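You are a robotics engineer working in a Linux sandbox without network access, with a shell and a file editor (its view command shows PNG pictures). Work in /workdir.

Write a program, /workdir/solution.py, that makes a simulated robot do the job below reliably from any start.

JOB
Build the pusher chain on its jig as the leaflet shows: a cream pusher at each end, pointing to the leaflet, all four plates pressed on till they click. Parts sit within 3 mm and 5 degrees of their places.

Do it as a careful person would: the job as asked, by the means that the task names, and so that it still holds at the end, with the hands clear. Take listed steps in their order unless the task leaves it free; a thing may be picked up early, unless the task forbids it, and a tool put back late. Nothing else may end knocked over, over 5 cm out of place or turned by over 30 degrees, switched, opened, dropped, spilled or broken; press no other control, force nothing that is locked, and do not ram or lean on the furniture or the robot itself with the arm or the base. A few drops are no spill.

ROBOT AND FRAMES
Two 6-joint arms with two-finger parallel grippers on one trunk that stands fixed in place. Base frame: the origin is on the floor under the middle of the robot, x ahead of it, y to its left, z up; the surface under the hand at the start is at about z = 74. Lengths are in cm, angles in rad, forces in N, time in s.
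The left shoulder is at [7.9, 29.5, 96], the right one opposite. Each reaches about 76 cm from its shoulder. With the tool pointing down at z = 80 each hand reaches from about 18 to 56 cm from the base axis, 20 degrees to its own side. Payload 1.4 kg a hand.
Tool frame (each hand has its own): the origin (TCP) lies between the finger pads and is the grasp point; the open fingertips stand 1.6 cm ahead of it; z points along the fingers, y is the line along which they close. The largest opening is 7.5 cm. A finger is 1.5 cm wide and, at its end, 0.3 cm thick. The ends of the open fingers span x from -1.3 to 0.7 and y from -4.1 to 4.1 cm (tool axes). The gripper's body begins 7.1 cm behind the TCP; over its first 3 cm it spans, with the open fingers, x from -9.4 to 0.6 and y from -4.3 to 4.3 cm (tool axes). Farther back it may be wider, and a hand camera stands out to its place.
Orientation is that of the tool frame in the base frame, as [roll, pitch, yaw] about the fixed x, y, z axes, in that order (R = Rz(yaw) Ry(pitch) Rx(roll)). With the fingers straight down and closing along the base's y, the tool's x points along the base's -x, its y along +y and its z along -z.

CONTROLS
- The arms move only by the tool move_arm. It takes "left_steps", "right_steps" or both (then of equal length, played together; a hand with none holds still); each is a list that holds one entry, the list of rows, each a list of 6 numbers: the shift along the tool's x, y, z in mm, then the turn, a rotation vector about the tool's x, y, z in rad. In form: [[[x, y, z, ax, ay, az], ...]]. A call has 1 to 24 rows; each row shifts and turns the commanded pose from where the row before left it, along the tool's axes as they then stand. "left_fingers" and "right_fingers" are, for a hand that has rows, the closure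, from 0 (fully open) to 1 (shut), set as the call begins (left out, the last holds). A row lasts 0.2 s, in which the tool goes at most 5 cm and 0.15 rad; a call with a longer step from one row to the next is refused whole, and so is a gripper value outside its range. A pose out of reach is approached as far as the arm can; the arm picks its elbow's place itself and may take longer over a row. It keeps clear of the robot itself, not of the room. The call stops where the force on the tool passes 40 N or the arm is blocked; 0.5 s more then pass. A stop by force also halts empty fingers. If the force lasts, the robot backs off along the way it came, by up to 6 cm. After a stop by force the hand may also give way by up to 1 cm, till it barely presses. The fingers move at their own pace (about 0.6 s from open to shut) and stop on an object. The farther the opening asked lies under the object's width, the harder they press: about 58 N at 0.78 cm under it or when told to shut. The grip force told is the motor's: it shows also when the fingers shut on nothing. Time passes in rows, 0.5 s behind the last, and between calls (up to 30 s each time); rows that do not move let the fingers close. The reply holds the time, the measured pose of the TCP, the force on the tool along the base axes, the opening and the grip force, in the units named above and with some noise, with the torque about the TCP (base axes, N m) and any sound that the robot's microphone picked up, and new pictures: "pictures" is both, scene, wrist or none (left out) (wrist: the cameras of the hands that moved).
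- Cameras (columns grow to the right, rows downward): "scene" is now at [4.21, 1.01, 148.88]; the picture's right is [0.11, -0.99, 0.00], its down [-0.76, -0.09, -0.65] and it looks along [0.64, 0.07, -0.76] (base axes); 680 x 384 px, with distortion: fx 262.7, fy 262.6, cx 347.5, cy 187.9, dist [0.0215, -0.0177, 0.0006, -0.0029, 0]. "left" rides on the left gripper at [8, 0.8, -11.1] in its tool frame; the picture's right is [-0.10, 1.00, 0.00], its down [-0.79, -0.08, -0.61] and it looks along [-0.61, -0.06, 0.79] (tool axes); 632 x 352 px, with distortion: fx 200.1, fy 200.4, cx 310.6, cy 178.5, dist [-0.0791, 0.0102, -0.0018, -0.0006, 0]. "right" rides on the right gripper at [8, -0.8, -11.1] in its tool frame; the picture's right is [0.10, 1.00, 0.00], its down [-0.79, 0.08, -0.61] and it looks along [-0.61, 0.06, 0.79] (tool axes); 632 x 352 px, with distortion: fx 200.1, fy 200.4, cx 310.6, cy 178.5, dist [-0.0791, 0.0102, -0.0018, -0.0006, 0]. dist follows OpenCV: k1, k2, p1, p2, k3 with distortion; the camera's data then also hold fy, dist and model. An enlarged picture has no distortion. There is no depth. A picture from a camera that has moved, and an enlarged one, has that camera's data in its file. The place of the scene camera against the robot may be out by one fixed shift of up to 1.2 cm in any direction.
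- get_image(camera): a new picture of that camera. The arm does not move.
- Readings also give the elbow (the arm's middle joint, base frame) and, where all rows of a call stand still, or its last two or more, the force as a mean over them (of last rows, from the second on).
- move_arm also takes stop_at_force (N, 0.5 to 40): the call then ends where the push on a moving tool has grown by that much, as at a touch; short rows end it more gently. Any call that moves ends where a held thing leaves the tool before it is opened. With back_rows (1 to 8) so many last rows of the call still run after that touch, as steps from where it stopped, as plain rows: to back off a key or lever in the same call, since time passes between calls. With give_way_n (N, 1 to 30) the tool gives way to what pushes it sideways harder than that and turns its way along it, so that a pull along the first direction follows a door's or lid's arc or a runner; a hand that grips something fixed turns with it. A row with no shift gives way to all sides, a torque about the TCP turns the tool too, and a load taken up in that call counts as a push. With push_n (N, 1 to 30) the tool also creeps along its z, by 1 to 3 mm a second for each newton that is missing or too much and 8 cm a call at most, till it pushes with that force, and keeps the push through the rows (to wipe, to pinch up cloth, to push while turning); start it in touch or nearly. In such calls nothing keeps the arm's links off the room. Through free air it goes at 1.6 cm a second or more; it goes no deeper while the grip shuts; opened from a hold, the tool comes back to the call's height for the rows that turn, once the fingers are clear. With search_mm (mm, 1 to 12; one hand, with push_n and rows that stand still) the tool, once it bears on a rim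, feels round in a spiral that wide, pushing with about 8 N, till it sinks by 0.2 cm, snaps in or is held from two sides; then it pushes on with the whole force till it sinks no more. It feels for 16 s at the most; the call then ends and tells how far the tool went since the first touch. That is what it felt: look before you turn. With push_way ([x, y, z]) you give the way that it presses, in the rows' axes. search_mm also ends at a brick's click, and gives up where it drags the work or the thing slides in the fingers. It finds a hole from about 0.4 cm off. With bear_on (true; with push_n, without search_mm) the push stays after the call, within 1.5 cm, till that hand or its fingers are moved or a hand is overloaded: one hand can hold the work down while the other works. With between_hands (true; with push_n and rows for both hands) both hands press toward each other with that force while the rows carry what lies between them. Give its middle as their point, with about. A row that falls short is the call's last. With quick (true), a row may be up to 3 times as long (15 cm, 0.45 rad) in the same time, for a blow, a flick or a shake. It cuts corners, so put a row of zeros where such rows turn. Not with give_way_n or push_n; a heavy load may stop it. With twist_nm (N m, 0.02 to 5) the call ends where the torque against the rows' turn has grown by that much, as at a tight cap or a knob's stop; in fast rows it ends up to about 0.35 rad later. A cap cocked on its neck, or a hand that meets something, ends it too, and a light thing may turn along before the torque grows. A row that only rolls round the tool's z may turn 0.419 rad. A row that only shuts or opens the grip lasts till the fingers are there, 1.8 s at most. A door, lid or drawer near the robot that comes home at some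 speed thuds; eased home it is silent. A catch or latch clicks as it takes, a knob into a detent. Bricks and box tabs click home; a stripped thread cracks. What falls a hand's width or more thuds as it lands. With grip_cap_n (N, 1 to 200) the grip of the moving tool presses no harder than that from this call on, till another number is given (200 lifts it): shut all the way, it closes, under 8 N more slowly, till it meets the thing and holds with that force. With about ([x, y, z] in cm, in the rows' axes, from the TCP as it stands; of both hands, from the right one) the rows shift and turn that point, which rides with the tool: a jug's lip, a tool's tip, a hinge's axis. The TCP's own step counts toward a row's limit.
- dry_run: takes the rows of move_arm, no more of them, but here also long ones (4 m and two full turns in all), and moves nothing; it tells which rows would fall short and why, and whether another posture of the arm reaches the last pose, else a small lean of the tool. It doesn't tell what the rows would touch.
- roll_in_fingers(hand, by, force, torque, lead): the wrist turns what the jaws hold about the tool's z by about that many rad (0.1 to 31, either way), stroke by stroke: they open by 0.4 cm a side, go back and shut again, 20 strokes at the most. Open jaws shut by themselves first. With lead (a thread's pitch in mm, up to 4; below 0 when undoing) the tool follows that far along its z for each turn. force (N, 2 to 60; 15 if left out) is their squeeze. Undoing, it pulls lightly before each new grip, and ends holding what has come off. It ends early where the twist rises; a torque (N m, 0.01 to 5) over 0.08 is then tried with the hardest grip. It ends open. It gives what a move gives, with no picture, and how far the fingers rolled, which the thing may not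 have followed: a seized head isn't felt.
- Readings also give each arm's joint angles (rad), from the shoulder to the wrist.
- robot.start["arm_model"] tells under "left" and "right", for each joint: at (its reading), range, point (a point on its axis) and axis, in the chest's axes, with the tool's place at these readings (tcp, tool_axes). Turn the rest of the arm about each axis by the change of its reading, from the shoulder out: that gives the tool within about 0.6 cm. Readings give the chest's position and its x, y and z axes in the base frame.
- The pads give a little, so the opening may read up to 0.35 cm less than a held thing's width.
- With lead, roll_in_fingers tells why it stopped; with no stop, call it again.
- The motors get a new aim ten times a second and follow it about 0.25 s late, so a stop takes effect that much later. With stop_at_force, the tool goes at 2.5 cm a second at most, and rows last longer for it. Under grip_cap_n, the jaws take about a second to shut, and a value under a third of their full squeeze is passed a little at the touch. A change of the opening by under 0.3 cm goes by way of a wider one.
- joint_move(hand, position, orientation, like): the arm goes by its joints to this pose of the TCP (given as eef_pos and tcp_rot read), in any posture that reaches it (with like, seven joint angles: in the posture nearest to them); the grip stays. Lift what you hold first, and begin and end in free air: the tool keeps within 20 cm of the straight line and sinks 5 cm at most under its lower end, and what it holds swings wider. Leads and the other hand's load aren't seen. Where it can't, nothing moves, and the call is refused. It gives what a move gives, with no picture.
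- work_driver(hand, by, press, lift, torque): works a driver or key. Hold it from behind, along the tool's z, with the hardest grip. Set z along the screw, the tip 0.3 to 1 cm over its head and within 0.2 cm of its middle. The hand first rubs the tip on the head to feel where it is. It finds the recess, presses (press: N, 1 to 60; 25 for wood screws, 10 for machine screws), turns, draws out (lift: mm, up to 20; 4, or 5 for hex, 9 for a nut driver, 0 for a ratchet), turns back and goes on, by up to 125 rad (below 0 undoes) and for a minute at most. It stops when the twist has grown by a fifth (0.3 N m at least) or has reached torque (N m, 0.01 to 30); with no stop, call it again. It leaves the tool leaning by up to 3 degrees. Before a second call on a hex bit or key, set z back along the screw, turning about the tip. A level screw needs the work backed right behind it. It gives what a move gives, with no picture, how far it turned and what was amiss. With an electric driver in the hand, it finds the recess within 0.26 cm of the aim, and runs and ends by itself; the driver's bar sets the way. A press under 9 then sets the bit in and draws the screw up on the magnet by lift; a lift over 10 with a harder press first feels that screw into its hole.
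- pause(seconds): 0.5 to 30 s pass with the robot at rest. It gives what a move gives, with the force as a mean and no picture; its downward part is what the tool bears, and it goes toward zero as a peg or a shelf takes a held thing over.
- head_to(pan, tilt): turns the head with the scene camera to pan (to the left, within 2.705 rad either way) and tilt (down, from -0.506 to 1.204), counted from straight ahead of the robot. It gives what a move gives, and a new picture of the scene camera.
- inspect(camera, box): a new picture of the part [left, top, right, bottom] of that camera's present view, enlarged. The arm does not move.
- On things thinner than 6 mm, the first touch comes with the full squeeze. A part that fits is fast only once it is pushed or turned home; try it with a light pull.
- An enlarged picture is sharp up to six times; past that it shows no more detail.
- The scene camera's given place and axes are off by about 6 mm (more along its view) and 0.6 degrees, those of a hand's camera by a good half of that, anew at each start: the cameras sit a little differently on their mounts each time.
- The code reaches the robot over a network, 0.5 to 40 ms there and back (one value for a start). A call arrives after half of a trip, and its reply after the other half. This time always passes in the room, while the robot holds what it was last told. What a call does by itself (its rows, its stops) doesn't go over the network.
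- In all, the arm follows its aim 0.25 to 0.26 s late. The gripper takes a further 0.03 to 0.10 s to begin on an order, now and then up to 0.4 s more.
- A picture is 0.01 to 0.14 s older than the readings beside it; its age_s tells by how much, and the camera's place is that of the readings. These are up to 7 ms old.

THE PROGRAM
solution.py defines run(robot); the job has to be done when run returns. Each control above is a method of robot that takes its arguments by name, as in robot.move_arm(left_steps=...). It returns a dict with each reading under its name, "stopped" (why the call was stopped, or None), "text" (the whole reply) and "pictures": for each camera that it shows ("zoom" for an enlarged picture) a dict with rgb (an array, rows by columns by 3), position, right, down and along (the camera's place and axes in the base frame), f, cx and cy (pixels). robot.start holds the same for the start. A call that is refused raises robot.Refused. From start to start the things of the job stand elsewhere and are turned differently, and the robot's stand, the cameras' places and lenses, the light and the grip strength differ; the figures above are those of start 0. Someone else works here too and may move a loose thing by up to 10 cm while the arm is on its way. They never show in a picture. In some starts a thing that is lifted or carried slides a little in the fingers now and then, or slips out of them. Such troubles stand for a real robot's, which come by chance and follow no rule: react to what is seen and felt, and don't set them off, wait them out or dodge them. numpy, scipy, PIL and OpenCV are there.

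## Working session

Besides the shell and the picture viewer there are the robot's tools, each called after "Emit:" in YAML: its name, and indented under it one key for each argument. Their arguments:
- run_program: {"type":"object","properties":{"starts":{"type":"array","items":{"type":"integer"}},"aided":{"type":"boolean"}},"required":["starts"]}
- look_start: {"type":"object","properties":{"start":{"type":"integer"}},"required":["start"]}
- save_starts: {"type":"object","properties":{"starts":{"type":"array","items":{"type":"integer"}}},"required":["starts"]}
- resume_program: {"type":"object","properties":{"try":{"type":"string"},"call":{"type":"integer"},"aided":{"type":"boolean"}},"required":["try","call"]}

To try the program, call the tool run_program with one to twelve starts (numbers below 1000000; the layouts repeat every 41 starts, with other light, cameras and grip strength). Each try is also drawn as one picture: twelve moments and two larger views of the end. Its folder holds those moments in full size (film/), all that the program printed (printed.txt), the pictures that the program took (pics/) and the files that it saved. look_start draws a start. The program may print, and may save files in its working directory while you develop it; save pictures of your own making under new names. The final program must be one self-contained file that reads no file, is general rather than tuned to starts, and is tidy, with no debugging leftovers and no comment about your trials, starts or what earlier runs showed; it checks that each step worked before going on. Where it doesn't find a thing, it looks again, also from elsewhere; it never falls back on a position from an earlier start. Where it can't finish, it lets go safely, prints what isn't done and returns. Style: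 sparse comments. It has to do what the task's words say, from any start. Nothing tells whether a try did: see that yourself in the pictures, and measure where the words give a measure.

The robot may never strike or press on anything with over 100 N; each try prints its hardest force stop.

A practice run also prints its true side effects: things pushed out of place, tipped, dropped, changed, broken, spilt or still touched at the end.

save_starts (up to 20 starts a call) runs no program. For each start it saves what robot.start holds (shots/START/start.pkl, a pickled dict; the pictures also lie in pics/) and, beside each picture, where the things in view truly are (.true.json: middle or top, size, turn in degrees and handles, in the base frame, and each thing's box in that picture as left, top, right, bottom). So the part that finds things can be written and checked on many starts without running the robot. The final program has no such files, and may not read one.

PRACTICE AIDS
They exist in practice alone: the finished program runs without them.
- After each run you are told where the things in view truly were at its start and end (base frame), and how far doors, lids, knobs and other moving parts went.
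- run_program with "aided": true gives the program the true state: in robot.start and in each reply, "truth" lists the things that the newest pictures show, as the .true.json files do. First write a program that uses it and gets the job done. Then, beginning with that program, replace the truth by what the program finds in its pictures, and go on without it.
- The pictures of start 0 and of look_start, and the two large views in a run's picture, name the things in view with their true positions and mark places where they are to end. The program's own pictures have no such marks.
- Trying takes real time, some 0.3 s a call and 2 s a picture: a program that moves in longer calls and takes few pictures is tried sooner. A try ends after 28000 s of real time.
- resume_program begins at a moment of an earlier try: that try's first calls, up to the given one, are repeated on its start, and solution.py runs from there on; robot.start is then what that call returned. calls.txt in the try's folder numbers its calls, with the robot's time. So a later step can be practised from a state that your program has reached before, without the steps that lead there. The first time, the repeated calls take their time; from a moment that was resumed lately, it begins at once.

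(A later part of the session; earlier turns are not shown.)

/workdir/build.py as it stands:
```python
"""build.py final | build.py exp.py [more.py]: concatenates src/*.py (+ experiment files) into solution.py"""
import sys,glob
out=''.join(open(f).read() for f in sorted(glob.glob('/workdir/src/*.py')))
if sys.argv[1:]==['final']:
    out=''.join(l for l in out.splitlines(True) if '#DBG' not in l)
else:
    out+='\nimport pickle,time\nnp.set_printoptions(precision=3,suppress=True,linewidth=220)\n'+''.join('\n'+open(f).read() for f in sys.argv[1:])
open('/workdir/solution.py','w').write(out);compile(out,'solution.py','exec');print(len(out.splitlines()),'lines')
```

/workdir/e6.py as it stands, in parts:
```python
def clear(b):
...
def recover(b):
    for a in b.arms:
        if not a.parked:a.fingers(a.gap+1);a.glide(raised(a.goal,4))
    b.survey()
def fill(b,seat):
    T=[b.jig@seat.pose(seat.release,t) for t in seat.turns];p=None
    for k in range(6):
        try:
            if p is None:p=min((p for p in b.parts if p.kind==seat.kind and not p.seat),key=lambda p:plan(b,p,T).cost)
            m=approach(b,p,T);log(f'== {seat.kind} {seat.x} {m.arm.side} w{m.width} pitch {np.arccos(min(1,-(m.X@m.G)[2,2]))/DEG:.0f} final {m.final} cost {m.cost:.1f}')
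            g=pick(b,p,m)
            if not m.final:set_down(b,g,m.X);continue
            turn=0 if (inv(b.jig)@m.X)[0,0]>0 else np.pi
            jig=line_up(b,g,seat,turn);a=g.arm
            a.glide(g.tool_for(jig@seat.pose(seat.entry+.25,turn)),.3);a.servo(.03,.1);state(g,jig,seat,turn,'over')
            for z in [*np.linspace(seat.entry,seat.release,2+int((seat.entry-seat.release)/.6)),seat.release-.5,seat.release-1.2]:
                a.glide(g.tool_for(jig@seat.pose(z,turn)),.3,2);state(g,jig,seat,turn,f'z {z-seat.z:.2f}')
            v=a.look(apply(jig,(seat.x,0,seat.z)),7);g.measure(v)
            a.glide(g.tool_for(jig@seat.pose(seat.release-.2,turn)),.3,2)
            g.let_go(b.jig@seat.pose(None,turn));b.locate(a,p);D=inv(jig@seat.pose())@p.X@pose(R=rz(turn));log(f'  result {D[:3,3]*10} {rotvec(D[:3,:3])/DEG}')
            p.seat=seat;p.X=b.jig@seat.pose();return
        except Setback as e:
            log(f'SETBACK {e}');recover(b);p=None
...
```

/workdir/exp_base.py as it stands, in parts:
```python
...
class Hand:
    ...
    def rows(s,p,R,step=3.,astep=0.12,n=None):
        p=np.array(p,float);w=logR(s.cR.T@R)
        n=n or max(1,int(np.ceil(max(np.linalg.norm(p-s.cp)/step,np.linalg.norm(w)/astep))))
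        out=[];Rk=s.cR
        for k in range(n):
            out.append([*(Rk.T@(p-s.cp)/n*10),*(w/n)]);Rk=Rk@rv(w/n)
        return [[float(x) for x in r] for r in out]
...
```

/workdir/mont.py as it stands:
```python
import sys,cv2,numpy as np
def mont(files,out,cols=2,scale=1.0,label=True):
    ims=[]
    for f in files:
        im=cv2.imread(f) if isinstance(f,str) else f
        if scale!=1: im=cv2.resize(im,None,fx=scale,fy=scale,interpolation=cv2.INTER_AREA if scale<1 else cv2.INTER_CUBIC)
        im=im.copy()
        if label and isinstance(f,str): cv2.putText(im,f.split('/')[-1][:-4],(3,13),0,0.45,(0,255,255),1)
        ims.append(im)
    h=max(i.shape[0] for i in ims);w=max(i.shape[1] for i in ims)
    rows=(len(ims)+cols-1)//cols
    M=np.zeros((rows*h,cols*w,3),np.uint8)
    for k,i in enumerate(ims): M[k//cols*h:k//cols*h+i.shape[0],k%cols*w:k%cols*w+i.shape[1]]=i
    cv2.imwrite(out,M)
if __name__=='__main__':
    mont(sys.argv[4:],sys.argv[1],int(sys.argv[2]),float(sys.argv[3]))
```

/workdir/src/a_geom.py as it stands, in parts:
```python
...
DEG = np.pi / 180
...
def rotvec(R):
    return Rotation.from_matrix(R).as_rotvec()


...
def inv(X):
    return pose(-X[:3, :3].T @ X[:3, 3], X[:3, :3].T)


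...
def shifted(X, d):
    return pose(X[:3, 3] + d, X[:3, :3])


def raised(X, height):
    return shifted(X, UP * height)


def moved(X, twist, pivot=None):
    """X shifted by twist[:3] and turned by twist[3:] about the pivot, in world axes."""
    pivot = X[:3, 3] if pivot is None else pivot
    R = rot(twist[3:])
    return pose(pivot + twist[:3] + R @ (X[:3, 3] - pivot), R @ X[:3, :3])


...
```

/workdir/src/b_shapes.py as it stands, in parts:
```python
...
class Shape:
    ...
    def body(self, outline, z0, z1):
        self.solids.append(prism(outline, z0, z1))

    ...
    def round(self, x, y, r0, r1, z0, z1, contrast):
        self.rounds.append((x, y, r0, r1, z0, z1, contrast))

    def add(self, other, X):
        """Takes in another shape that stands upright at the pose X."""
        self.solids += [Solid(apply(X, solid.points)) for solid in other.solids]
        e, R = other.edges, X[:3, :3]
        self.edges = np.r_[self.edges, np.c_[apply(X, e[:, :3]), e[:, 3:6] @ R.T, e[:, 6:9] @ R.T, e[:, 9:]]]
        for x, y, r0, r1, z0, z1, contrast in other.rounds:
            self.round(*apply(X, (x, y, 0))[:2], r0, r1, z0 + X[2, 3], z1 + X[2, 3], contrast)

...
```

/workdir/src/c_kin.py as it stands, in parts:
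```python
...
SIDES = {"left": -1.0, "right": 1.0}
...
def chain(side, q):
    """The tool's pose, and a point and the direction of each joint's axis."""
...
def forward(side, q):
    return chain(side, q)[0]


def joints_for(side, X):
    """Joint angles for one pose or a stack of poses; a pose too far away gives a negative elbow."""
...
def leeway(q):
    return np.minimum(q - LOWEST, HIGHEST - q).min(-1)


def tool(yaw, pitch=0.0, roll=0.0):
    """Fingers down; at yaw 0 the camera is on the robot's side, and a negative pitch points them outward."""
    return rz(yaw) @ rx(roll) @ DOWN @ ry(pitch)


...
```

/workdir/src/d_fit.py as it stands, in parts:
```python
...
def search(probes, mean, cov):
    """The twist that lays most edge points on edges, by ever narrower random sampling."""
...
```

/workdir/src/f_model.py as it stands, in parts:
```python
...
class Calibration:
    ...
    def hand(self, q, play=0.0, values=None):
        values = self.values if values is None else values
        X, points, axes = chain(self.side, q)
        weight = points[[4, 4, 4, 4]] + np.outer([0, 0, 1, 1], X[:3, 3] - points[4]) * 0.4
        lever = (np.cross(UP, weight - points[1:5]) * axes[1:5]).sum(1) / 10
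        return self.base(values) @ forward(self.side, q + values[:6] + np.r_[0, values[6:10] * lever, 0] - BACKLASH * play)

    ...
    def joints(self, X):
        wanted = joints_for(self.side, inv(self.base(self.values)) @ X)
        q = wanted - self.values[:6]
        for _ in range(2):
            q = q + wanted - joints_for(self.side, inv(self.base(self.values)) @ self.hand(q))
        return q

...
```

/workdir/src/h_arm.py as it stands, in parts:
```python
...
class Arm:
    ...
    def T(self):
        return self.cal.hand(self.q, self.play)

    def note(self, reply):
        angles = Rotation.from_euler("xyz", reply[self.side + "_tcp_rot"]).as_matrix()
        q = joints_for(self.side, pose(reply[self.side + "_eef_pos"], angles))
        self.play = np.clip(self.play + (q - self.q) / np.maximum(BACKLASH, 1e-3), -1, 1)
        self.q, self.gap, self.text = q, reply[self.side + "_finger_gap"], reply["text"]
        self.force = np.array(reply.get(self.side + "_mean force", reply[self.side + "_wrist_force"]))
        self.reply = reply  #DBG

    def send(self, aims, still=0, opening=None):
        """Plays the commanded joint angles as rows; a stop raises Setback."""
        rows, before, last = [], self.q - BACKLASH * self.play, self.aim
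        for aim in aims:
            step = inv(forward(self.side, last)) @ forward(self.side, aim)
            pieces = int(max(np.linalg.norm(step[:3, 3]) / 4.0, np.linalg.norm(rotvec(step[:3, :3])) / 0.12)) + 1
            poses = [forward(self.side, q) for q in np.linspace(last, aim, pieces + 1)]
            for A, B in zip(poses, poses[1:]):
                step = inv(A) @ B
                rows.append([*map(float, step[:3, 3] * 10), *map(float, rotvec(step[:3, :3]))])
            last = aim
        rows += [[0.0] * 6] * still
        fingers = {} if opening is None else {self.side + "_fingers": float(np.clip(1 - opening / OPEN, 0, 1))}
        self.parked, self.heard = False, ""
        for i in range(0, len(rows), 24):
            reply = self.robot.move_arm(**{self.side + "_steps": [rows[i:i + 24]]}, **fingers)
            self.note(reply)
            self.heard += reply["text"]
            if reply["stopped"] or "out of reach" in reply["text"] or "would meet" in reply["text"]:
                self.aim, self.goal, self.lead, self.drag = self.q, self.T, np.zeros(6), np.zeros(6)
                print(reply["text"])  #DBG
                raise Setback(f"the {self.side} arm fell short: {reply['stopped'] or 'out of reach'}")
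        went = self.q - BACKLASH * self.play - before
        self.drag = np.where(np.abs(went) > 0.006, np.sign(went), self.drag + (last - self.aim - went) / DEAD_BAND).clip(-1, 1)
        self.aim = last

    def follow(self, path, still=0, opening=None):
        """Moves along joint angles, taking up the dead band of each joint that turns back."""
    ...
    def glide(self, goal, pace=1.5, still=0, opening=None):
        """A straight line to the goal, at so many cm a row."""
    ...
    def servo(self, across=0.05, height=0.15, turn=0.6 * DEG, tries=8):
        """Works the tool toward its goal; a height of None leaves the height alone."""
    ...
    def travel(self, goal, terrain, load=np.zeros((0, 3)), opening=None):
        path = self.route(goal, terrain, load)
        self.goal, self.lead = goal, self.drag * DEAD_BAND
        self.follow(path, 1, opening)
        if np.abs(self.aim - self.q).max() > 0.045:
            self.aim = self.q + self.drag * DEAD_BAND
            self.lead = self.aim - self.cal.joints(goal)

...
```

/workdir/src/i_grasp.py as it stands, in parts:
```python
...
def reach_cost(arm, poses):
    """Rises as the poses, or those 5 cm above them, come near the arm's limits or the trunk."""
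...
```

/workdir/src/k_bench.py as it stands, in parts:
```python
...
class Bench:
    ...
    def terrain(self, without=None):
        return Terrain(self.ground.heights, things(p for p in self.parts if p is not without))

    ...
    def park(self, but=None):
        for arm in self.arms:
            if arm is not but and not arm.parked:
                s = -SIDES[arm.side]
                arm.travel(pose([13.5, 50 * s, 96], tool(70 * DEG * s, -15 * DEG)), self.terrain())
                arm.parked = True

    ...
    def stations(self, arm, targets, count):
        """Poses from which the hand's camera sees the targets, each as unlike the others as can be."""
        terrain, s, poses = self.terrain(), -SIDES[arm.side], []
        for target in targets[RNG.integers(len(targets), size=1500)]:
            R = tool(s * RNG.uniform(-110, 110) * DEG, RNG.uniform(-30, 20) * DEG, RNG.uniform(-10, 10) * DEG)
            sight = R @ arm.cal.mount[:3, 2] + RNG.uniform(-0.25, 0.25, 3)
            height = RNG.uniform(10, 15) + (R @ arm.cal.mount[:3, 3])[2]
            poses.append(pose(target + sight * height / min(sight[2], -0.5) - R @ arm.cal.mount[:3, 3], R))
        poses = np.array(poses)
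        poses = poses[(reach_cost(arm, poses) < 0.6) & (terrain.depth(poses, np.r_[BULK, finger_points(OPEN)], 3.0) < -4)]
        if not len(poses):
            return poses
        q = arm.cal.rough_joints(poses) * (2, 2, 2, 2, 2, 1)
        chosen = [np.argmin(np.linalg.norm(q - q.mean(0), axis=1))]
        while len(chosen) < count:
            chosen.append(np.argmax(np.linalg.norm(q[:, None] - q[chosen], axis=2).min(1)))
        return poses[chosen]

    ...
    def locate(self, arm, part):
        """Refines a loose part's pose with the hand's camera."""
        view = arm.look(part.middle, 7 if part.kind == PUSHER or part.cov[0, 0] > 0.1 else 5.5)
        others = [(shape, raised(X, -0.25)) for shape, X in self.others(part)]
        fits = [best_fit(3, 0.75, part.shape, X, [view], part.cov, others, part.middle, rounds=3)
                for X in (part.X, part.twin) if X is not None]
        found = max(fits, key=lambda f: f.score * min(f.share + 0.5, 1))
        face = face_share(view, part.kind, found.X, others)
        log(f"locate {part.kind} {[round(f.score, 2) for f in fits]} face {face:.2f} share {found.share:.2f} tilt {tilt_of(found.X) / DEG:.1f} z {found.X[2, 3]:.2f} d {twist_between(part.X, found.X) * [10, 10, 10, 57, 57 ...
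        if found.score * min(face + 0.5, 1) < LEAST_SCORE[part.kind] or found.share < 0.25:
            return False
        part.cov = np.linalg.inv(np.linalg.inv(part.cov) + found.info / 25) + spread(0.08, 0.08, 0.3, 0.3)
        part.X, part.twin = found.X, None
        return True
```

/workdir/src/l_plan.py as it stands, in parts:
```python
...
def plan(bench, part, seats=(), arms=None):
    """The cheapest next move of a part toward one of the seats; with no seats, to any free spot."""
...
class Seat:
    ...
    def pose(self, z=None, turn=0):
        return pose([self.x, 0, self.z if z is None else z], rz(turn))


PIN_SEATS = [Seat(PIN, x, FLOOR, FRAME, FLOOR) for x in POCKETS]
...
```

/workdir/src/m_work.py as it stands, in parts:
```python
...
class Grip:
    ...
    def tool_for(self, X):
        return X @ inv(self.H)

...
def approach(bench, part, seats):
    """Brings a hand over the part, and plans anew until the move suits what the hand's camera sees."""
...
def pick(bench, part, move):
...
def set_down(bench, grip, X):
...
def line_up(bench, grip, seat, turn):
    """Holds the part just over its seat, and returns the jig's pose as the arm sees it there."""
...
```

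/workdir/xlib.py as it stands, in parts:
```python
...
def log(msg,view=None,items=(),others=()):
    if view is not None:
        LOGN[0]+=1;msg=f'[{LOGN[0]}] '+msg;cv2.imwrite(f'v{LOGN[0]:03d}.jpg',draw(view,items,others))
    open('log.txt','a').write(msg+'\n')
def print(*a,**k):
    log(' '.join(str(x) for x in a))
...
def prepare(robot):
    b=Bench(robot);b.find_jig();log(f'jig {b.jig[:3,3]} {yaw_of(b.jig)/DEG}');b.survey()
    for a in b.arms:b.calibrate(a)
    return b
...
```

```bash
cd /workdir; sed -i 's|print(reply\["text"\])  #DBG|print("STOP", reply["stopped"], self.q, [l[-110:] for l in reply["text"].splitlines() if "reach" in l])  #DBG|' src/h_arm.py; mkdir -p bak; cp -r src bak/src_$(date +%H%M)
grep -vE "^(left|right)[_ ]|^t:|^chest|^head|  part|^learn|^$" runs/012_start4/log.txt | sed -n '6,200p' | grep -v servo | sed 's/  */ /g' | cut -c1-150 | awk '/^==/{n++} n==0||n==1||n==3||n>=6'; grep servo runs/012_start4/log.txt | awk '{print $2}' | sort | uniq -c | tr '\n' ' '
```

```text
[1] locate pin link [np.float64(0.83)] face 1.00 share 1.00 tilt 0.2 z 73.98 d [-0.25 -0.22 0.07 -0.06 0.61 -0.08]
== pin link -10.8 left w4.38 pitch 8 final True cost 0.1
[2] locate pin link [np.float64(0.76)] face 1.00 share 1.00 tilt 0.3 z 74.01 d [-0.04 0.26 0.26 -0.16 -0.04 0.01]
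shut gap 4.21 for 4.38 touches False miss [-1.58 0.97 -0.33 -0.2 0.13 -0. ] F [ 0.86 -0.73 -0.27]
[3] in hand 0.79 share 0.76 gap 4.21 d [-0.13 -0.02 -0.38 -0.08 0.16 0.03]
[4] in hand 0.78 share 0.76 gap 4.21 d [ 0.15 0. -0.23 -0.03 -0.08 -0. ]
[5] jig 0.81 n 89 d [-0.27 -0.29 -0.52 0.01 0.13 -0.16]
[6] in hand 0.77 share 0.76 gap 4.21 d [-0.14 0.02 0.14 0.03 0.2 -0.03]
[7] jig 0.82 n 86 d [ 0.15 -0.03 -0.01 -0.04 0.02 0.01]
 over: at [-0.4 -1.43 3.54] rot [ 0.04 0.05 -0.03] F [ 6.3 -3. -1. ] gap 4.21 []
 z 0.26: at [-0.34 -1.71 3.17] rot [-0.03 0.03 -0.05] F [ 2.16 -1.2 1.95] gap 4.21 []
 z 0.00: at [-0.32 -1.68 3.04] rot [-0.03 0.02 -0.04] F [ 0.4 -0.06 2.84] gap 4.21 []
 z -0.50: at [-0.01 -1.8 2.68] rot [-0.04 -0.09 -0.08] F [ 2.02 -1.23 5.11] gap 4.21 []
 z -1.20: at [ 0.17 -1.45 2.35] rot [-0.03 -0.09 -0.07] F [ 2. -0.76 7.62] gap 4.21 []
[8] in hand 0.79 share 0.76 gap 4.21 d [ 0.26 0.01 -0.3 0.08 -0.32 0.09]
[9] locate pin link [np.float64(0.85)] face 1.00 share 1.00 tilt 8.6 z 75.44 d [-2.09 -0.65 2.43 -0.03 8.52 -0.21]
 result [ 0.35 -1.94 2.95] [-8.41 -0.04 -0.05]
[10] locate pin link [np.float64(0.81)] face 1.00 share 1.00 tilt 0.3 z 73.98 d [ 1.03 1.07 -0.89 0.44 0.26 0.02]
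== pin link 3.6 left w4.38 pitch 23 final True cost 1.3
[20] locate pin link [np.float64(0.81)] face 1.00 share 1.00 tilt 0.2 z 74.03 d [-0.14 -0.17 0.16 -0.01 0.04 -0.02]
shut gap 4.21 for 4.38 touches False miss [ 0.01 -0.2 -0.18 0.15 -0.17 -0.03] F [ 0.56 -0.3 1.9 ]
[21] in hand 0.74 share 0.81 gap 4.21 d [ 0.67 0.03 0.83 -0.04 0.08 -0.06]
[22] in hand 0.79 share 0.81 gap 4.21 d [-0.09 0.02 0.1 0.06 -0.06 0.08]
[23] jig 0.46 n 299 d [ 2.67 -0.83 -3.1 -0.15 -0.48 -0.1 ]
[24] in hand 0.81 share 0.81 gap 4.21 d [-0.07 0.04 0.05 0.05 0.11 -0. ]
[25] jig 0.48 n 287 d [ 0.41 0.23 0.49 -0.02 -0.06 -0.01]
 over: at [0.62 0.45 5.61] rot [ 0.3 -0.36 0.15] F [ 0.3 -0.6 1.3] gap 4.21 []
 z 0.26: at [0.52 0.64 5.17] rot [ 0.38 -0.35 0.17] F [ 2.57 -3.48 3.59] gap 4.21 []
 z 0.00: at [0.37 0.54 4.84] rot [ 0.39 -0.34 0.12] F [-1.17 0.49 3.24] gap 4.21 []
 z -0.50: at [0.54 0.72 4.86] rot [ 0.41 -0.36 0.12] F [-0.58 -0.94 4.21] gap 4.21 []
 z -1.20: at [0.61 0.87 4.14] rot [ 0.51 -0.43 0.04] F [ 0.93 -2.37 6.71] gap 4.21 []
[26] in hand 0.82 share 0.81 gap 4.21 d [ 0.06 -0.06 -0.04 -0.11 -0. -0.02]
[27] locate pin link [np.float64(0.86)] face 1.00 share 1.00 tilt 9.0 z 75.47 d [ 2.78 0.94 2.67 -0.16 -8.92 -0.03]
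 result [-1.55 -0.36 5.29] [8.43 0.05 0.07]
[28] locate pin link [np.float64(0.76)] face 0.73 share 1.00 tilt 0.3 z 73.95 d [-0.88 -0.45 -0.26 -0.09 0.68 -0.36]
[29] locate pin link [np.float64(0.73)] face 1.00 share 1.00 tilt 0.3 z 73.99 d [ 0.1 0.48 0.36 0.38 -0.11 0.11]
== inner link -7.200000000000001 right w1.8 pitch 23 final True cost 0.8
[44] locate inner link [np.float64(0.79)] face 1.00 share 1.00 tilt 0.7 z 74.03 d [-0.66 0.4 0.14 0.05 0.13 -0.02]
shut gap 1.65 for 1.8 touches False miss [ 0.27 0.32 0.54 0.05 -0.01 0.13] F [ 2.28 0.05 -0.46]
[45] in hand 0.76 share 0.77 gap 1.65 d [ 0.9 -0.01 0.11 -0.57 0.28 -0.32]
[46] in hand 0.78 share 0.76 gap 1.65 d [ 0.18 -0.03 -0.18 -0.03 0.15 0.04]
[47] jig 0.51 n 284 d [-0.61 1.11 0.69 0.43 0.34 -0.07]
[48] in hand 0.74 share 0.77 gap 1.65 d [ 0.33 0.05 -0.56 1.28 0.15 -0.56]
[49] jig 0.60 n 221 d [ 0.93 -0.9 0.64 0.29 0.05 -0.17]
 over: at [-0.17 0.29 27.38] rot [0.1 0.18 0.23] F [ 5.1 3.5 -0.7] gap 1.65 []
 z 2.51: at [ 1.02 -0.02 24.01] rot [-0.05 0.07 0.15] F [-1.47 -0.87 0.42] gap 1.65 []
 z 2.01: at [ 1.03 0.19 20.86] rot [0.07 0.18 0.13] F [0.76 0.9 0.88] gap 1.65 []
 z 1.51: at [ 0.92 0.27 17.72] rot [0.04 0.29 0.14] F [-1.69 -0.62 1.41] gap 1.65 []
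 z 1.00: at [ 0.96 0.36 12.59] rot [0.05 0.29 0.14] F [-0.12 0.09 1.23] gap 1.65 []
 z 0.50: at [ 0.12 0.75 11. ] rot [0.18 0.57 0.21] F [1.04 1.01 2.75] gap 1.65 []
 z 0.00: at [0.78 0.09 2.49] rot [-0.05 0.4 0.19] F [-0.03 0.16 1.13] gap 1.65 []
 z -0.50: at [ 0.9 -0.01 0.57] rot [0.03 0.46 0.19] F [-1.2 -0.86 3.24] gap 1.65 []
 z -1.20: at [0.84 0.07 0.28] rot [0.05 0.48 0.18] F [-1.13 -0.94 5.67] gap 1.65 []
[50] in hand 0.42 share 0.77 gap 1.65 d [ 0.23 -0.08 -0.24 -1.28 -0.19 0.64]
[51] locate inner link [np.float64(0.58)] face 0.93 share 1.00 tilt 0.5 z 75.85 d [-0.31 -0.39 3.48 -0.32 -0.36 -0.47]
 result [ 0.67 -0.59 2.15] [ 0.76 -1.03 -0.24]
[52] locate inner link [np.float64(0.81)] face 1.00 share 1.00 tilt 0.3 z 74.00 d [-0.78 -1.03 -0.2 -0.72 1.37 -0.36]
== inner link 0.0 right w1.8 pitch 8 final True cost 0.1
[53] locate inner link [np.float64(0.82)] face 1.00 share 1.00 tilt 0.3 z 73.94 d [-0.6 -0.29 -0.62 -0.03 0.45 0.01]
shut gap 1.67 for 1.8 touches False miss [ 0.48 -0.33 -0.68 -0.18 -0.26 0.05] F [ 2.38 -0.64 0.11]
[54] in hand 0.80 share 0.77 gap 1.67 d [ 0.47 0.09 -1.68 0.02 0.37 -0.42]
[55] in hand 0.75 share 0.71 gap 1.67 d [ 0.39 -0.01 -0.54 0.85 0.45 -0.09]
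[56] jig 0.45 n 250 d [ 0.67 0.03 2.42 0.3 -0.67 -0.08]
[57] in hand 0.85 share 0.77 gap 1.67 d [-0.04 -0.02 0.05 -0.82 -0.01 0.12]
[58] jig 0.50 n 360 d [-0.77 -0.62 -0.97 0.1 0.32 -0.25]
 over: at [ 0.15 0.04 27.06] rot [-0.24 -0.12 -0.15] F [4.1 2.7 0. ] gap 1.67 []
 z 2.51: at [ 1.01 -1.27 20.7 ] rot [-0.18 0.01 -0.26] F [ 0.83 0.82 -0.02] gap 1.67 []
 z 2.01: at [ 0.64 -0.79 19.17] rot [-0.07 0.1 -0.34] F [1.15 1.04 0.58] gap 1.67 []
 z 1.51: at [-0.03 0.2 16.59] rot [ 0.22 0.3 -0.33] F [1.36 1.06 0.51] gap 1.67 []
 z 1.00: at [-0.29 0.6 13.37] rot [ 0.21 0.3 -0.33] F [-0.16 -0.05 1.3 ] gap 1.67 []
 z 0.50: at [-0.28 0.6 12.46] rot [ 0.21 0.3 -0.33] F [-0.06 0.17 2.44] gap 1.67 []
 z 0.00: at [-0.43 0.89 11.23] rot [ 0.3 0.34 -0.39] F [-1.73 -1.03 3.3 ] gap 1.67 []
 z -0.50: at [-0.8 1.47 8.07] rot [ 0.46 0.44 -0.38] F [-0.76 -0.32 4.15] gap 1.67 []
 z -1.20: at [-0.11 0.58 -1.03] rot [ 0.19 0.26 -0.4 ] F [-1.32 -0.66 4.84] gap 1.67 []
[59] in hand 0.40 share 0.71 gap 1.67 d [ 0.55 0.04 -0.86 1.16 0.6 -0.47]
[60] locate inner link [np.float64(0.6)] face 0.87 share 1.00 tilt 0.5 z 75.79 d [ 0.77 -0.63 2.92 -0.44 -0.17 -1.09]
 result [0.07 0.83 1.46] [-0.17 -0.85 -0.77]
      8 0      12 1      10 2       6 3       2 4       2 5       2 6       6 7 
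```

```bash
cd /workdir/runs/012_start4; python ../../mont.py ../../tmp/a.png 2 1 v006.jpg v007.jpg v023.jpg v025.jpg v047.jpg v056.jpg v051.jpg v050.jpg
```

```text
(no output)
```

View /workdir/tmp/a.png

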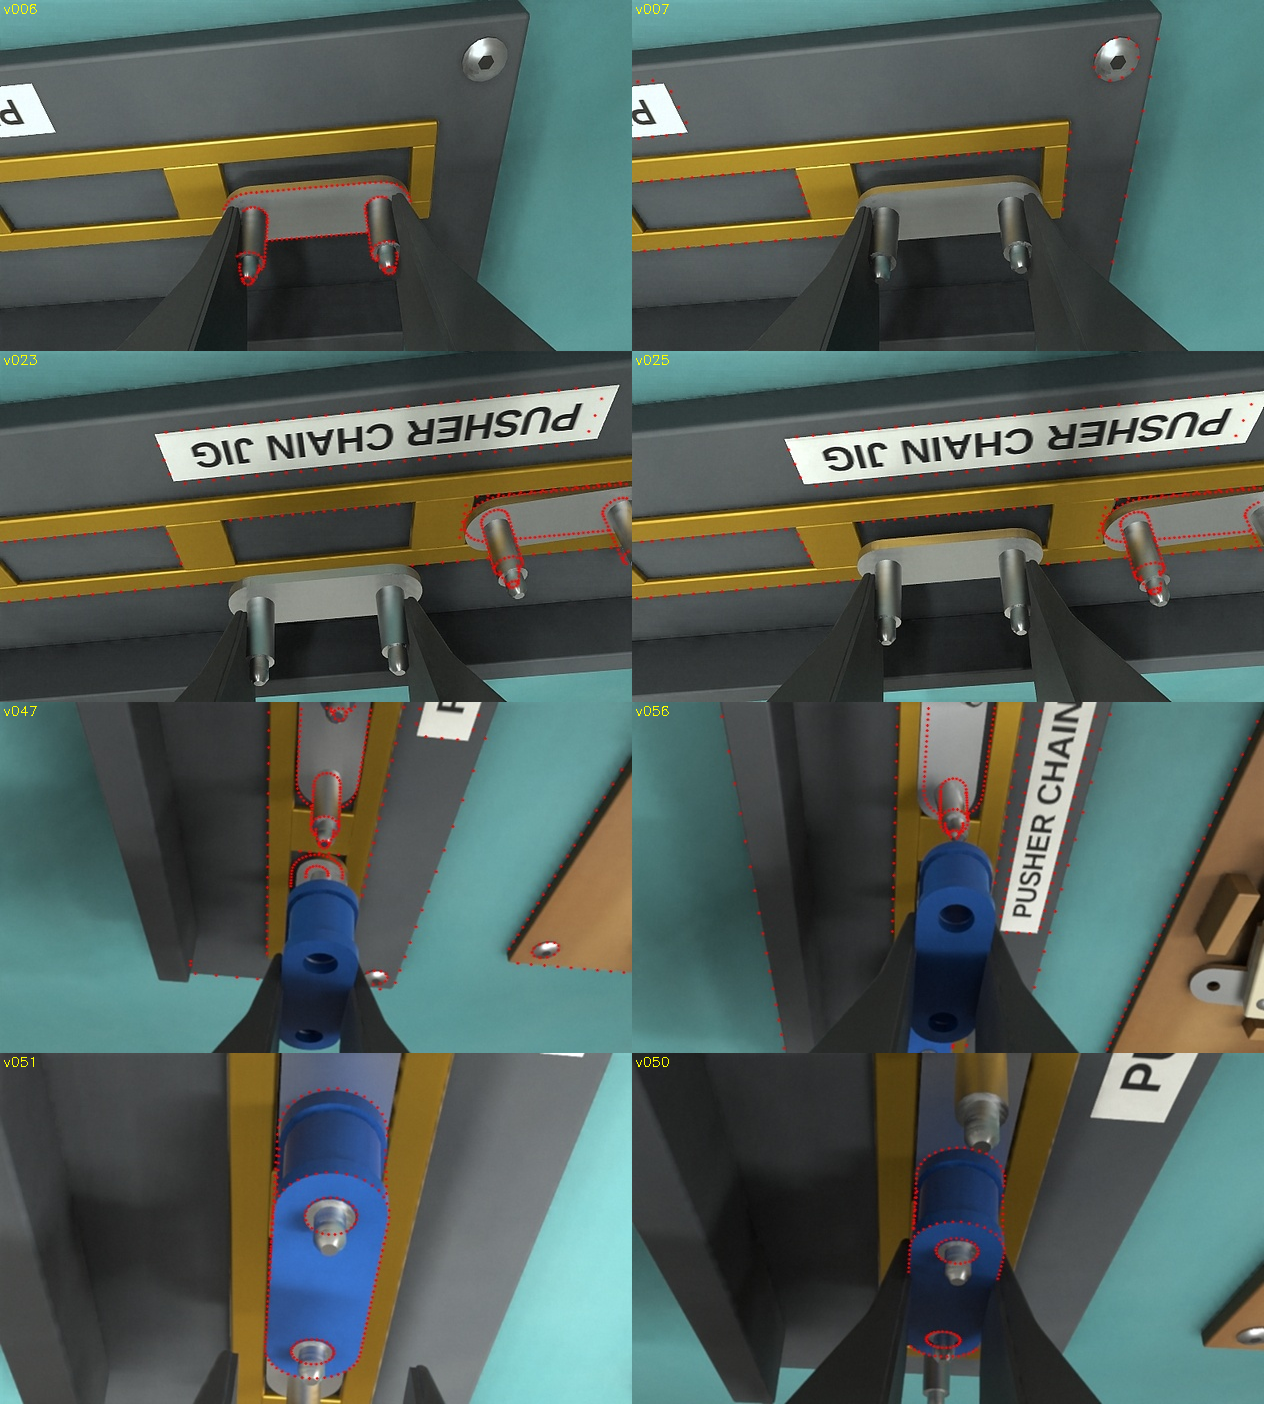

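```bash
cd /workdir
python - <<'EOF'
s=open('src/k_bench.py').read()
s=s.replace("poses = poses[(reach_cost(arm, poses) < 0.6) &","poses = poses[(reach_cost(arm, poses) < 0.6) & (poses[:, 0, 3] > 31) &")
s=s.replace("{[round(f.score, 2) for f in fits]}","{np.array([f.score for f in fits])}")
open('src/k_bench.py','w').write(s)
s=open('e6.py').read()
open('xlib.py','a').write(s[:s.index('def fill')])
EOF
cat > e7.py <<'EOF'
def bodymap(b,arm,n):
    s=-SIDES[arm.side];rng=np.random.default_rng(int(b.jig[0,3]*1000));out=[]
    b.park(but=arm);arm.travel(pose([38,24*s,84],tool(0)),b.terrain())
    A=forward(arm.side,arm.aim)
    while len(out)<n:
        X=pose([rng.uniform(14,34),s*rng.uniform(-15,50),rng.choice([rng.uniform(75,80),rng.uniform(75,92)])],tool(rng.uniform(-125,125)*DEG,rng.uniform(-35,35)*DEG,rng.uniform(-12,12)*DEG))
        q=joints_for(arm.side,X)
        if leeway(q)<0.05:continue
        qs=np.linspace(arm.aim,q,13);rows=[]
        for u,v in zip(qs,qs[1:]):
            D=inv(forward(arm.side,u))@forward(arm.side,v);rows.append([float(x) for x in np.r_[D[:3,3]*10,rotvec(D[:3,:3])]])
        r=b.robot.dry_run(**{arm.side+'_steps':[rows]});out.append((arm.side,qs,r['text']))
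    return out
def spiral(a,g,X,push,radius,turns=4):
    n=8*turns;path=[]
    for k in range(n+1):
        r=radius*k/n;path.append(a.cal.joints(g.tool_for(shifted(X,[r*np.cos(k*np.pi/4),r*np.sin(k*np.pi/4),-push]))))
    for k in range(0,n,8):
        a.follow(path[k+1:k+9]);a.goal=a.cal.hand(path[k+8])
        if g.X[2,3]<X[2,3]+.12:return k//8+1
    return -1
def run(robot):
    b=prepare(robot);pickle.dump(bodymap(b,b.arms[0],120)+bodymap(b,b.arms[1],60),open('body.pkl','wb'));clear(b)
    seat=PIN_SEATS[1];T=[b.jig@seat.pose(seat.release,t) for t in seat.turns]
    for k in range(3):
        try:
            p=min((p for p in b.parts if p.kind==seat.kind),key=lambda p:plan(b,p,T).cost);m=approach(b,p,T);g=pick(b,p,m);break
        except Setback as e:recover(b)
    turn=0 if (inv(b.jig)@m.X)[0,0]>0 else np.pi;a=g.arm;rng=np.random.default_rng(0)
    def at():return (inv(jig@seat.pose())@g.X)[:3,3]*10
    for trial in range(18):
        if trial%3==0:jig=line_up(b,g,seat,turn);ang=rng.uniform(0,6.3);off=np.array([np.cos(ang),np.sin(ang),0])*.12
        S=jig@seat.pose(None,turn);meth='ABD'[trial%3]
        if meth=='D':
            res=[]
            for k in range(6):
                a.glide(g.tool_for(raised(S,1.2)),.5);a.glide(g.tool_for(raised(S,-.5)),.35,1);e=at();res.append(e.round(1).tolist())
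                if e[2]<1.2:break
                miss=np.r_[(S[:3,3]-g.X[:3,3])[:2]*.8,0,0,0,0];a.lead=a.lead+a.cal.joints(moved(a.goal,miss))-a.cal.joints(a.goal)
            log(f'TRIAL D {len(res)} {res}')
        else:
            S2=shifted(S,off);a.glide(g.tool_for(raised(S2,.8)),.5);a.servo(.06,.15)
            if meth=='A':
                a.glide(g.tool_for(raised(S2,-.6)),.35,1);e=at();k=spiral(a,g,S2,.6,.3) if e[2]>1.2 else 0
                log(f'TRIAL A {k} from {e} to {at()} F {a.force}')
            else:
                a.glide(g.tool_for(raised(S2,.1)),.35,1);e=at()
                r=robot.move_arm(**{a.side+'_steps':[[[0.]*6]*4]},push_n=8,search_mm=4,push_way=[float(x) for x in -a.T[2,:3]]);a.note(r)
                log(f'TRIAL B from {e} to {at()} F {a.force} {r["stopped"]} {[l for l in r["text"].splitlines() if not l.startswith(("left_","right_","t:","chest","head","left joints"))]}')
                a.glide(raised(a.goal,5),1.5,1);q=a.q.copy();X=forward(a.side,q)
                r=robot.joint_move(hand=a.side,position=[float(x) for x in X[:3,3]+[0,0,1]],orientation=[float(x) for x in Rotation.from_matrix(X[:3,:3]).as_euler('xyz')]);a.note(r)
                a.aim=joints_for(a.side,raised(X,1));a.goal=a.T;a.lead=a.aim-a.q
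        a.glide(g.tool_for(raised(S,2.)),.6,1)
    set_down(b,g,S);b.park()
EOF
python build.py xlib.py e7.py
```

```text
1600 lines
```

Emit:
run_program:
  starts: [0,1,4,10]
  aided: true

```text
start 0: the program crashed; ended at 359 s after 349 calls; force stops 0; side effects: pc pin0 is still touched; picture: runs/013_start0/film.png
truly, at the start (base frame, cm): pin link middle [31.7, 25.1, 75.4], turned 135.0 degrees; inner link middle [47.7, -40.1, 74.9], turned 69.0 degrees; pin link middle [46.0, 16.8, 75.4], turned 84.0 degrees; inner link middle [44.2, -21.2, 74.9], turned -47.0 degrees; pin link middle [38.1, 37.5, 75.4], turned -14.0 degrees; inner link middle [54.1, -23.8, 74.9], turned 153.0 degrees; pin link middle [62.4, 34.4, 75.4], turned -69.0 degrees; inner link middle [32.9, -39.9, 74.9], turned -83.0 degrees; pusher plate middle [39.3, 4.0, 76.3], turned -90.0 degrees; plain plate middle [32.1, 6.8, 74.2], turned 69.0 degrees; plain plate middle [45.8, -10.8, 75.1], turned 177.0 degrees; pusher plate middle [37.5, -8.5, 76.2], turned 21.0 degrees
truly, at the end (base frame, cm): pin link middle [52.5, 5.2, 78.9], turned 90.0 degrees; inner link middle [47.7, -40.1, 74.9], turned 69.0 degrees; pin link middle [46.0, 16.8, 75.4], turned 84.0 degrees; inner link middle [44.2, -21.2, 74.9], turned -47.0 degrees; pin link middle [38.1, 37.5, 75.4], turned -14.0 degrees; inner link middle [54.1, -23.8, 74.9], turned 153.0 degrees; inner link middle [32.9, -39.9, 74.9], turned -83.0 degrees; pusher plate middle [39.3, 4.0, 76.3], turned -90.0 degrees; plain plate middle [32.1, 6.8, 74.2], turned 69.0 degrees; plain plate middle [45.8, -10.8, 75.1], turned 177.0 degrees; pusher plate middle [37.5, -8.5, 76.2], turned 21.0 degrees; leaflet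 middle [76.9, -6.8, 87.3], turned -97.0 degrees
Traceback (most recent call last):
  File "solution.py", line 1578, in run
    if trial%3==0:jig=line_up(b,g,seat,turn);ang=rng.uniform(0,6.3);off=np.array([np.cos(ang),np.sin(ang),0])*.12
                      ~~~~~~~^^^^^^^^^^^^^^^
  File "solution.py", line 1497, in line_up
    arm.glide(grip.tool_for(jig @ seat.pose(seat.entry + height, turn)), 0.6)
    ~~~~~~~~~^^^^^^^^^^^^^^^^^^^^^^^^^^^^^^^^^^^^^^^^^^^^^^^^^^^^^^^^^^^^^^^^
  File "solution.py", line 867, in glide
    raise Setback(f"the {self.side} arm cannot reach that")
<run_path>.Setback: the left arm cannot reach that

start 1: the program ran to its end; ended at 614 s after 532 calls; force stops 0; side effects: none; picture: runs/013_start1/film.png
truly, at the start (base frame, cm): pin link middle [30.5, 27.5, 75.4], turned -104.0 degrees; inner link middle [51.0, -34.7, 74.9], turned -44.0 degrees; pin link middle [55.3, 29.2, 75.4], turned 170.0 degrees; inner link middle [45.4, -25.3, 74.9], turned 156.0 degrees; pin link middle [34.3, 43.2, 75.4], turned 80.0 degrees; inner link middle [47.7, -19.2, 74.9], turned 28.0 degrees; pin link middle [46.4, 43.0, 75.4], turned 45.0 degrees; inner link middle [39.1, -13.6, 74.9], turned -66.0 degrees; pusher plate middle [31.5, 8.9, 75.3], turned 91.0 degrees; plain plate middle [29.4, 14.2, 75.3], turned 178.0 degrees; plain plate middle [31.1, -18.1, 74.2], turned 75.0 degrees; pusher plate middle [33.6, 0.2, 76.1], turned 18.0 degrees
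truly, at the end (base frame, cm): pin link middle [47.5, 10.4, 76.6], turned -90.0 degrees; inner link middle [51.0, -34.7, 74.9], turned -44.0 degrees; pin link middle [55.3, 29.2, 75.4], turned 170.0 degrees; inner link middle [45.4, -25.3, 74.9], turned 156.0 degrees; pin link middle [34.3, 43.2, 75.4], turned 80.0 degrees; inner link middle [47.7, -19.2, 74.9], turned 28.0 degrees; pin link middle [46.4, 43.0, 75.4], turned 45.0 degrees; inner link middle [39.1, -13.6, 74.9], turned -66.0 degrees; pusher plate middle [31.5, 8.9, 75.3], turned 91.0 degrees; plain plate middle [29.4, 14.2, 75.3], turned 178.0 degrees; plain plate middle [31.1, -18.1, 74.2], turned 75.0 degrees; pusher plate middle [33.6, 0.2, 76.1], turned 18.0 degrees

start 4: the program crashed; ended at 289 s after 305 calls; force stops 0; side effects: pc pin3 is still touched; picture: runs/013_start4/film.png
truly, at the start (base frame, cm): pin link middle [48.3, 23.0, 75.4], turned -57.0 degrees; inner link middle [42.8, -29.4, 74.9], turned 149.0 degrees; pin link middle [27.7, 30.2, 75.4], turned -40.0 degrees; inner link middle [26.2, -14.0, 74.9], turned 5.0 degrees; pin link middle [41.0, 29.6, 75.4], turned -179.0 degrees; inner link middle [46.8, -44.2, 74.9], turned -147.0 degrees; pin link middle [36.0, 14.3, 75.4], turned -146.0 degrees; inner link middle [49.6, -35.6, 74.9], turned 81.0 degrees; pusher plate middle [34.9, -0.5, 75.6], turned -166.0 degrees; plain plate middle [25.3, 12.2, 74.2], turned -99.0 degrees; plain plate middle [34.4, -17.0, 75.3], turned 141.0 degrees; pusher plate middle [27.5, -12.5, 76.1], turned -172.0 degrees
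truly, at the end (base frame, cm): inner link middle [42.8, -29.4, 74.9], turned 149.0 degrees; pin link middle [27.7, 30.2, 75.4], turned -40.0 degrees; inner link middle [26.2, -14.0, 74.9], turned 5.0 degrees; pin link middle [41.0, 29.6, 75.4], turned -179.0 degrees; inner link middle [46.8, -44.2, 74.9], turned -147.0 degrees; pin link middle [47.5, 0.3, 79.1], turned -90.0 degrees; inner link middle [49.6, -35.6, 74.9], turned 81.0 degrees; pusher plate middle [34.9, -0.5, 75.6], turned -166.0 degrees; plain plate middle [25.3, 12.2, 74.2], turned -99.0 degrees; plain plate middle [34.4, -17.0, 75.3], turned 141.0 degrees; pusher plate middle [27.5, -12.5, 76.1], turned -172.0 degrees; leaflet middle [73.8, -14.2, 87.3], turned -100.0 degrees
Traceback (most recent call last):
  File "solution.py", line 1578, in run
    if trial%3==0:jig=line_up(b,g,seat,turn);ang=rng.uniform(0,6.3);off=np.array([np.cos(ang),np.sin(ang),0])*.12
                      ~~~~~~~^^^^^^^^^^^^^^^
  File "solution.py", line 1497, in line_up
    arm.glide(grip.tool_for(jig @ seat.pose(seat.entry + height, turn)), 0.6)
    ~~~~~~~~~^^^^^^^^^^^^^^^^^^^^^^^^^^^^^^^^^^^^^^^^^^^^^^^^^^^^^^^^^^^^^^^^
  File "solution.py", line 867, in glide
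    raise Setback(f"the {self.side} arm cannot reach that")
<run_path>.Setback: the left arm cannot reach that

start 10: the program crashed; ended at 237 s after 287 calls; force stops 0; side effects: pc pin1 is still touched; picture: runs/013_start10/film.png
truly, at the start (base frame, cm): pin link middle [45.5, 31.1, 75.4], turned 25.0 degrees; inner link middle [46.2, -28.6, 74.9], turned 74.0 degrees; pin link middle [34.8, 23.3, 75.4], turned 52.0 degrees; inner link middle [38.2, -19.1, 74.9], turned -111.0 degrees; pin link middle [50.7, 38.6, 75.4], turned -80.0 degrees; inner link middle [45.4, -35.8, 74.9], turned 42.0 degrees; pin link middle [43.1, 38.1, 75.4], turned -45.0 degrees; inner link middle [55.6, -27.9, 74.9], turned -67.0 degrees; pusher plate middle [40.1, 11.2, 75.7], turned 118.0 degrees; plain plate middle [47.8, 12.7, 74.8], turned -90.0 degrees; plain plate middle [44.5, -8.9, 74.6], turned 170.0 degrees; pusher plate middle [35.2, -3.4, 75.5], turned 73.0 degrees
truly, at the end (base frame, cm): pin link middle [45.5, 31.1, 75.4], turned 25.0 degrees; inner link middle [46.2, -28.6, 74.9], turned 74.0 degrees; pin link middle [52.5, 10.3, 79.0], turned 90.0 degrees; inner link middle [35.6, -24.5, 74.9], turned -112.0 degrees; pin link middle [50.7, 38.6, 75.4], turned -80.0 degrees; inner link middle [45.4, -35.8, 74.9], turned 42.0 degrees; pin link middle [43.1, 38.1, 75.4], turned -45.0 degrees; inner link middle [55.6, -27.9, 74.9], turned -67.0 degrees; pusher plate middle [40.1, 11.2, 75.7], turned 118.0 degrees; plain plate middle [47.8, 12.7, 74.8], turned -90.0 degrees; plain plate middle [44.5, -8.9, 74.6], turned 170.0 degrees; pusher plate middle [35.2, -3.4, 75.5], turned 73.0 degrees; leaflet middle [74.2, 4.0,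 87.3], turned -84.0 degrees
Traceback (most recent call last):
  File "solution.py", line 1578, in run
    if trial%3==0:jig=line_up(b,g,seat,turn);ang=rng.uniform(0,6.3);off=np.array([np.cos(ang),np.sin(ang),0])*.12
                      ~~~~~~~^^^^^^^^^^^^^^^
  File "solution.py", line 1497, in line_up
    arm.glide(grip.tool_for(jig @ seat.pose(seat.entry + height, turn)), 0.6)
    ~~~~~~~~~^^^^^^^^^^^^^^^^^^^^^^^^^^^^^^^^^^^^^^^^^^^^^^^^^^^^^^^^^^^^^^^^
  File "solution.py", line 867, in glide
    raise Setback(f"the {self.side} arm cannot reach that")
<run_path>.Setback: the left arm cannot reach that
```

```bash
cd /workdir; for s in 0 1 4 10; do echo "-- $s"; grep -E "TRIAL|STOP|SETBACK" runs/013_start$s/log.txt | sed 's/  */ /g' | cut -c1-330 | head -12; done; python - <<'EOF'
import pickle
d=pickle.load(open('runs/013_start1/body.pkl','rb'))
seen=set()
for s,q,t in d:
    k=t[:25]+t[-30:-25]
    if len(seen)<5 and k not in seen: seen.add(k);print(repr(t[:500]))
EOF
```

```text
-- 0
TRIAL A 0 from [ 0.86 -0.42 -0.06] to [ 0.86 -0.42 -0.06] F [-3.3 2.3 4.9]
TRIAL B from [ 0.87 -0.35 2.78] to [ 0.93 -0.23 -1.98] F [-1.83 1.91 8.95] None ['the left tool went since the first touch: [0.03, 0.01, -0.03]']
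TRIAL D 1 [[-0.3, -0.1, -0.1]]
TRIAL A -1 from [-0.56 2.14 2.85] to [0.75 5.58 2.51] F [-1.4 0.3 1.2]
TRIAL B from [-0.62 0.55 2.21] to [-1.24 1.55 -0.82] F [-2.56 0.66 8.95] None ['the left tool went since the first touch: [-0.01, 0.0, 0.02]']
TRIAL D 3 [[1.7, -0.8, 2.2], [0.8, -0.3, 1.9], [0.0, -0.0, 0.2]]
-- 1
TRIAL A -1 from [2.44 2.07 3.44] to [2.8 3.26 3.5 ] F [-1.3 -0.8 2.9]
TRIAL B from [1.28 0.22 4.29] to [2.86 0.24 0.93] F [-0.52 0.51 8.8 ] None ['the left tool went since the first touch: [0.02, -0.02, -0.1]']
TRIAL D 2 [[-0.4, 1.3, 3.0], [-0.0, 0.1, 1.1]]
TRIAL A -1 from [-1.29 0.34 2.76] to [-1.76 0.67 2.62] F [-3.4 0.4 2.9]
TRIAL B from [-0.82 -0.04 3.59] to [ 0.17 0.85 -0.08] F [-0.63 0.21 8.93] None ['the left tool went since the first touch: [0.03, 0.01, -0.01]']
TRIAL D 6 [[-2.7, 2.3, 3.6], [-1.0, -0.4, 3.1], [0.8, 0.1, 1.4], [0.6, -0.3, 1.5], [-0.1, -1.9, 3.6], [0.3, -0.1, 1.3]]
TRIAL A -1 from [0.23 1.87 2.91] to [0.5 2.22 3.08] F [-5.6 1.9 2.1]
TRIAL B from [0.3 1.8 3.21] to [0.86 2.34 1.3 ] F [-0.3 -0.06 8.92] None ['the left tool went since the first touch: [0.03, 0.03, -0.02]']
TRIAL D 2 [[1.8, -0.2, 2.9], [0.1, -0.4, 0.5]]
TRIAL A 3 from [-0.45 -0.12 2.19] to [-0.32 1.32 1.14] F [ 0.2 -0.8 2.3]
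TRIAL B from [0.75 2.81 5.32] to [2.79 4.64 1.6 ] F [-0.75 0.16 8.83] None ['the left tool went since the first touch: [0.05, 0.0, -0.02]']
TRIAL D 3 [[0.7, 1.6, 3.2], [0.4, 1.0, 2.6], [0.9, 0.0, 0.9]]
-- 4
-- 10
'every row is in reach'
"left hand would fall short: row 12 (row 12: the arm would meet the robot's body; short by 0.4 cm and 0.017 rad; no clear posture reaches the last pose from here; it does with the tool turned by [-0.192, 0.175, 0.07] rad about the base axes)"
"left hand would fall short: row 10, 11, 12 (row 10: the arm would meet the robot's body; short by 0.4 cm and 0.035 rad; no clear posture reaches the last pose from here)"
"left hand would fall short: row 11, 12 (row 11: the arm would meet the robot's body; short by 1.6 cm and 0.105 rad; no clear posture reaches the last pose from here; it does with the tool turned by [-0.035, 0.506, 0.14] rad about the base axes)"
"left hand would fall short: row 9, 10, 11, 12 (row 9: the arm would meet the robot's body; short by 1.9 cm and 0.052 rad; no clear posture reaches the last pose from here; it does with the tool turned by [-0.419, 0.244, -0.227] rad about the base axes)"
```

```bash
cd /workdir; for s in 0 4 10; do tail -3 runs/013_start$s/log.txt | cut -c1-160; done; cat > t14.py <<'EOF'
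exec(open('dev.py').read())
import re
D=[]
for s in (0,1,4,10):
    for side,qs,t in pickle.load(open(f'runs/013_start{s}/body.pkl','rb')):
        if 'every row' in t: D+=[(side,q,0) for q in qs[6::3]]
        elif 'body' in t:
            k=int(re.search(r'row (\d+)',t).group(1));D+=[(side,qs[k],1),(side,qs[k-1],0)]
        else: print(t[:150])
y=np.array([d[2] for d in D]);print(len(y),y.sum())
T=np.array([forward(s,q) for s,q,_ in D]);P=np.array([chain(s,q)[1] for s,q,_ in D]);Q=np.array([d[1] for d in D])
pickle.dump((T,P,Q,y,[d[0] for d in D]),open('bodyd.pkl','wb'))
for name,p in [('tcp',[0,0,0]),('cam',[9,0,-12]),('back',[-9.4,0,-8]),('wrist',[-4.4,0,-16.6]),('mid',[-4.4,0,-10])]:
    W=T[:,:3,:3]@np.array(p,float)+T[:,:3,3];print(name,'hit x pct',np.percentile(W[y==1,0],[0,10,50,90,100]),'free',np.percentile(W[y==0,0],[0,1,5,10]))
print('q hit',np.percentile(Q[y==1],[0,10,50,90,100],axis=0));print('q free',np.percentile(Q[y==0],[0,1,50,99,100],axis=0))
EOF
python t14.py
```

```text
   servo 7 [ 0.13  0.83 -0.06 -0.14  0.08 -0.21]
[12] in hand 0.51 share 0.81 gap 4.21 d [  4.89   0.09   0.47   0.07 -10.24   0.01]
[13] jig 0.85 n 127 d [-0.29  0.16  0.81  0.04  0.24  0.08]
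   servo 1 [ 0.41  0.19 -0.29  0.19 -0.23  0.25]
[5] in hand 0.52 share 0.79 gap 4.21 d [  4.68   1.02   1.5    2.57 -11.32   0.66]
[6] jig 0.77 n 128 d [-0.09  0.38 -0.74  0.17  0.31  0.15]
   servo 0 [ 0.08 -0.51 -0.45  0.09  0.01  0.27]
[4] in hand 0.51 share 0.80 gap 4.2 d [  4.99   0.19   0.54   0.38 -10.84   0.07]
[5] jig 0.80 n 129 d [0.17 0.95 0.33 0.1  0.23 0.13]
2009 151
tcp hit x pct [14.29  16.476 19.135 27.763 30.437] free [14.64  17.318 19.688 21.27 ]
cam hit x pct [ 4.812  9.037 15.085 21.221 26.909] free [ 5.523  9.307 13.157 15.937]
back hit x pct [16.824 18.708 24.326 31.936 35.688] free [13.562 20.012 23.407 25.84 ]
wrist hit x pct [13.935 18.335 21.133 25.693 28.005] free [13.1   18.637 21.692 23.563]
mid hit x pct [16.804 18.8   21.165 27.275 30.327] free [14.756 19.479 22.134 23.577]
q hit [[-1.052 -0.49   0.876 -0.317  0.987 -1.75 ]
 [-0.625 -0.204  1.746  0.087  1.26  -0.833]
 [ 0.76   0.25   2.48   0.487  1.606  0.173]
 [ 1.2    0.688  2.786  0.957  1.873  1.428]
 [ 1.307  1.16   2.895  1.307  2.056  1.836]]
q free [[-1.173 -0.568  0.494 -0.346  0.965 -1.923]
 [-0.883 -0.322  1.003 -0.018  1.074 -1.657]
 [ 0.243  0.406  2.094  0.716  1.561  0.12 ]
 [ 1.154  1.095  2.763  1.355  2.032  1.779]
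 [ 1.334  1.319  2.914  1.48   2.163  1.975]]
```

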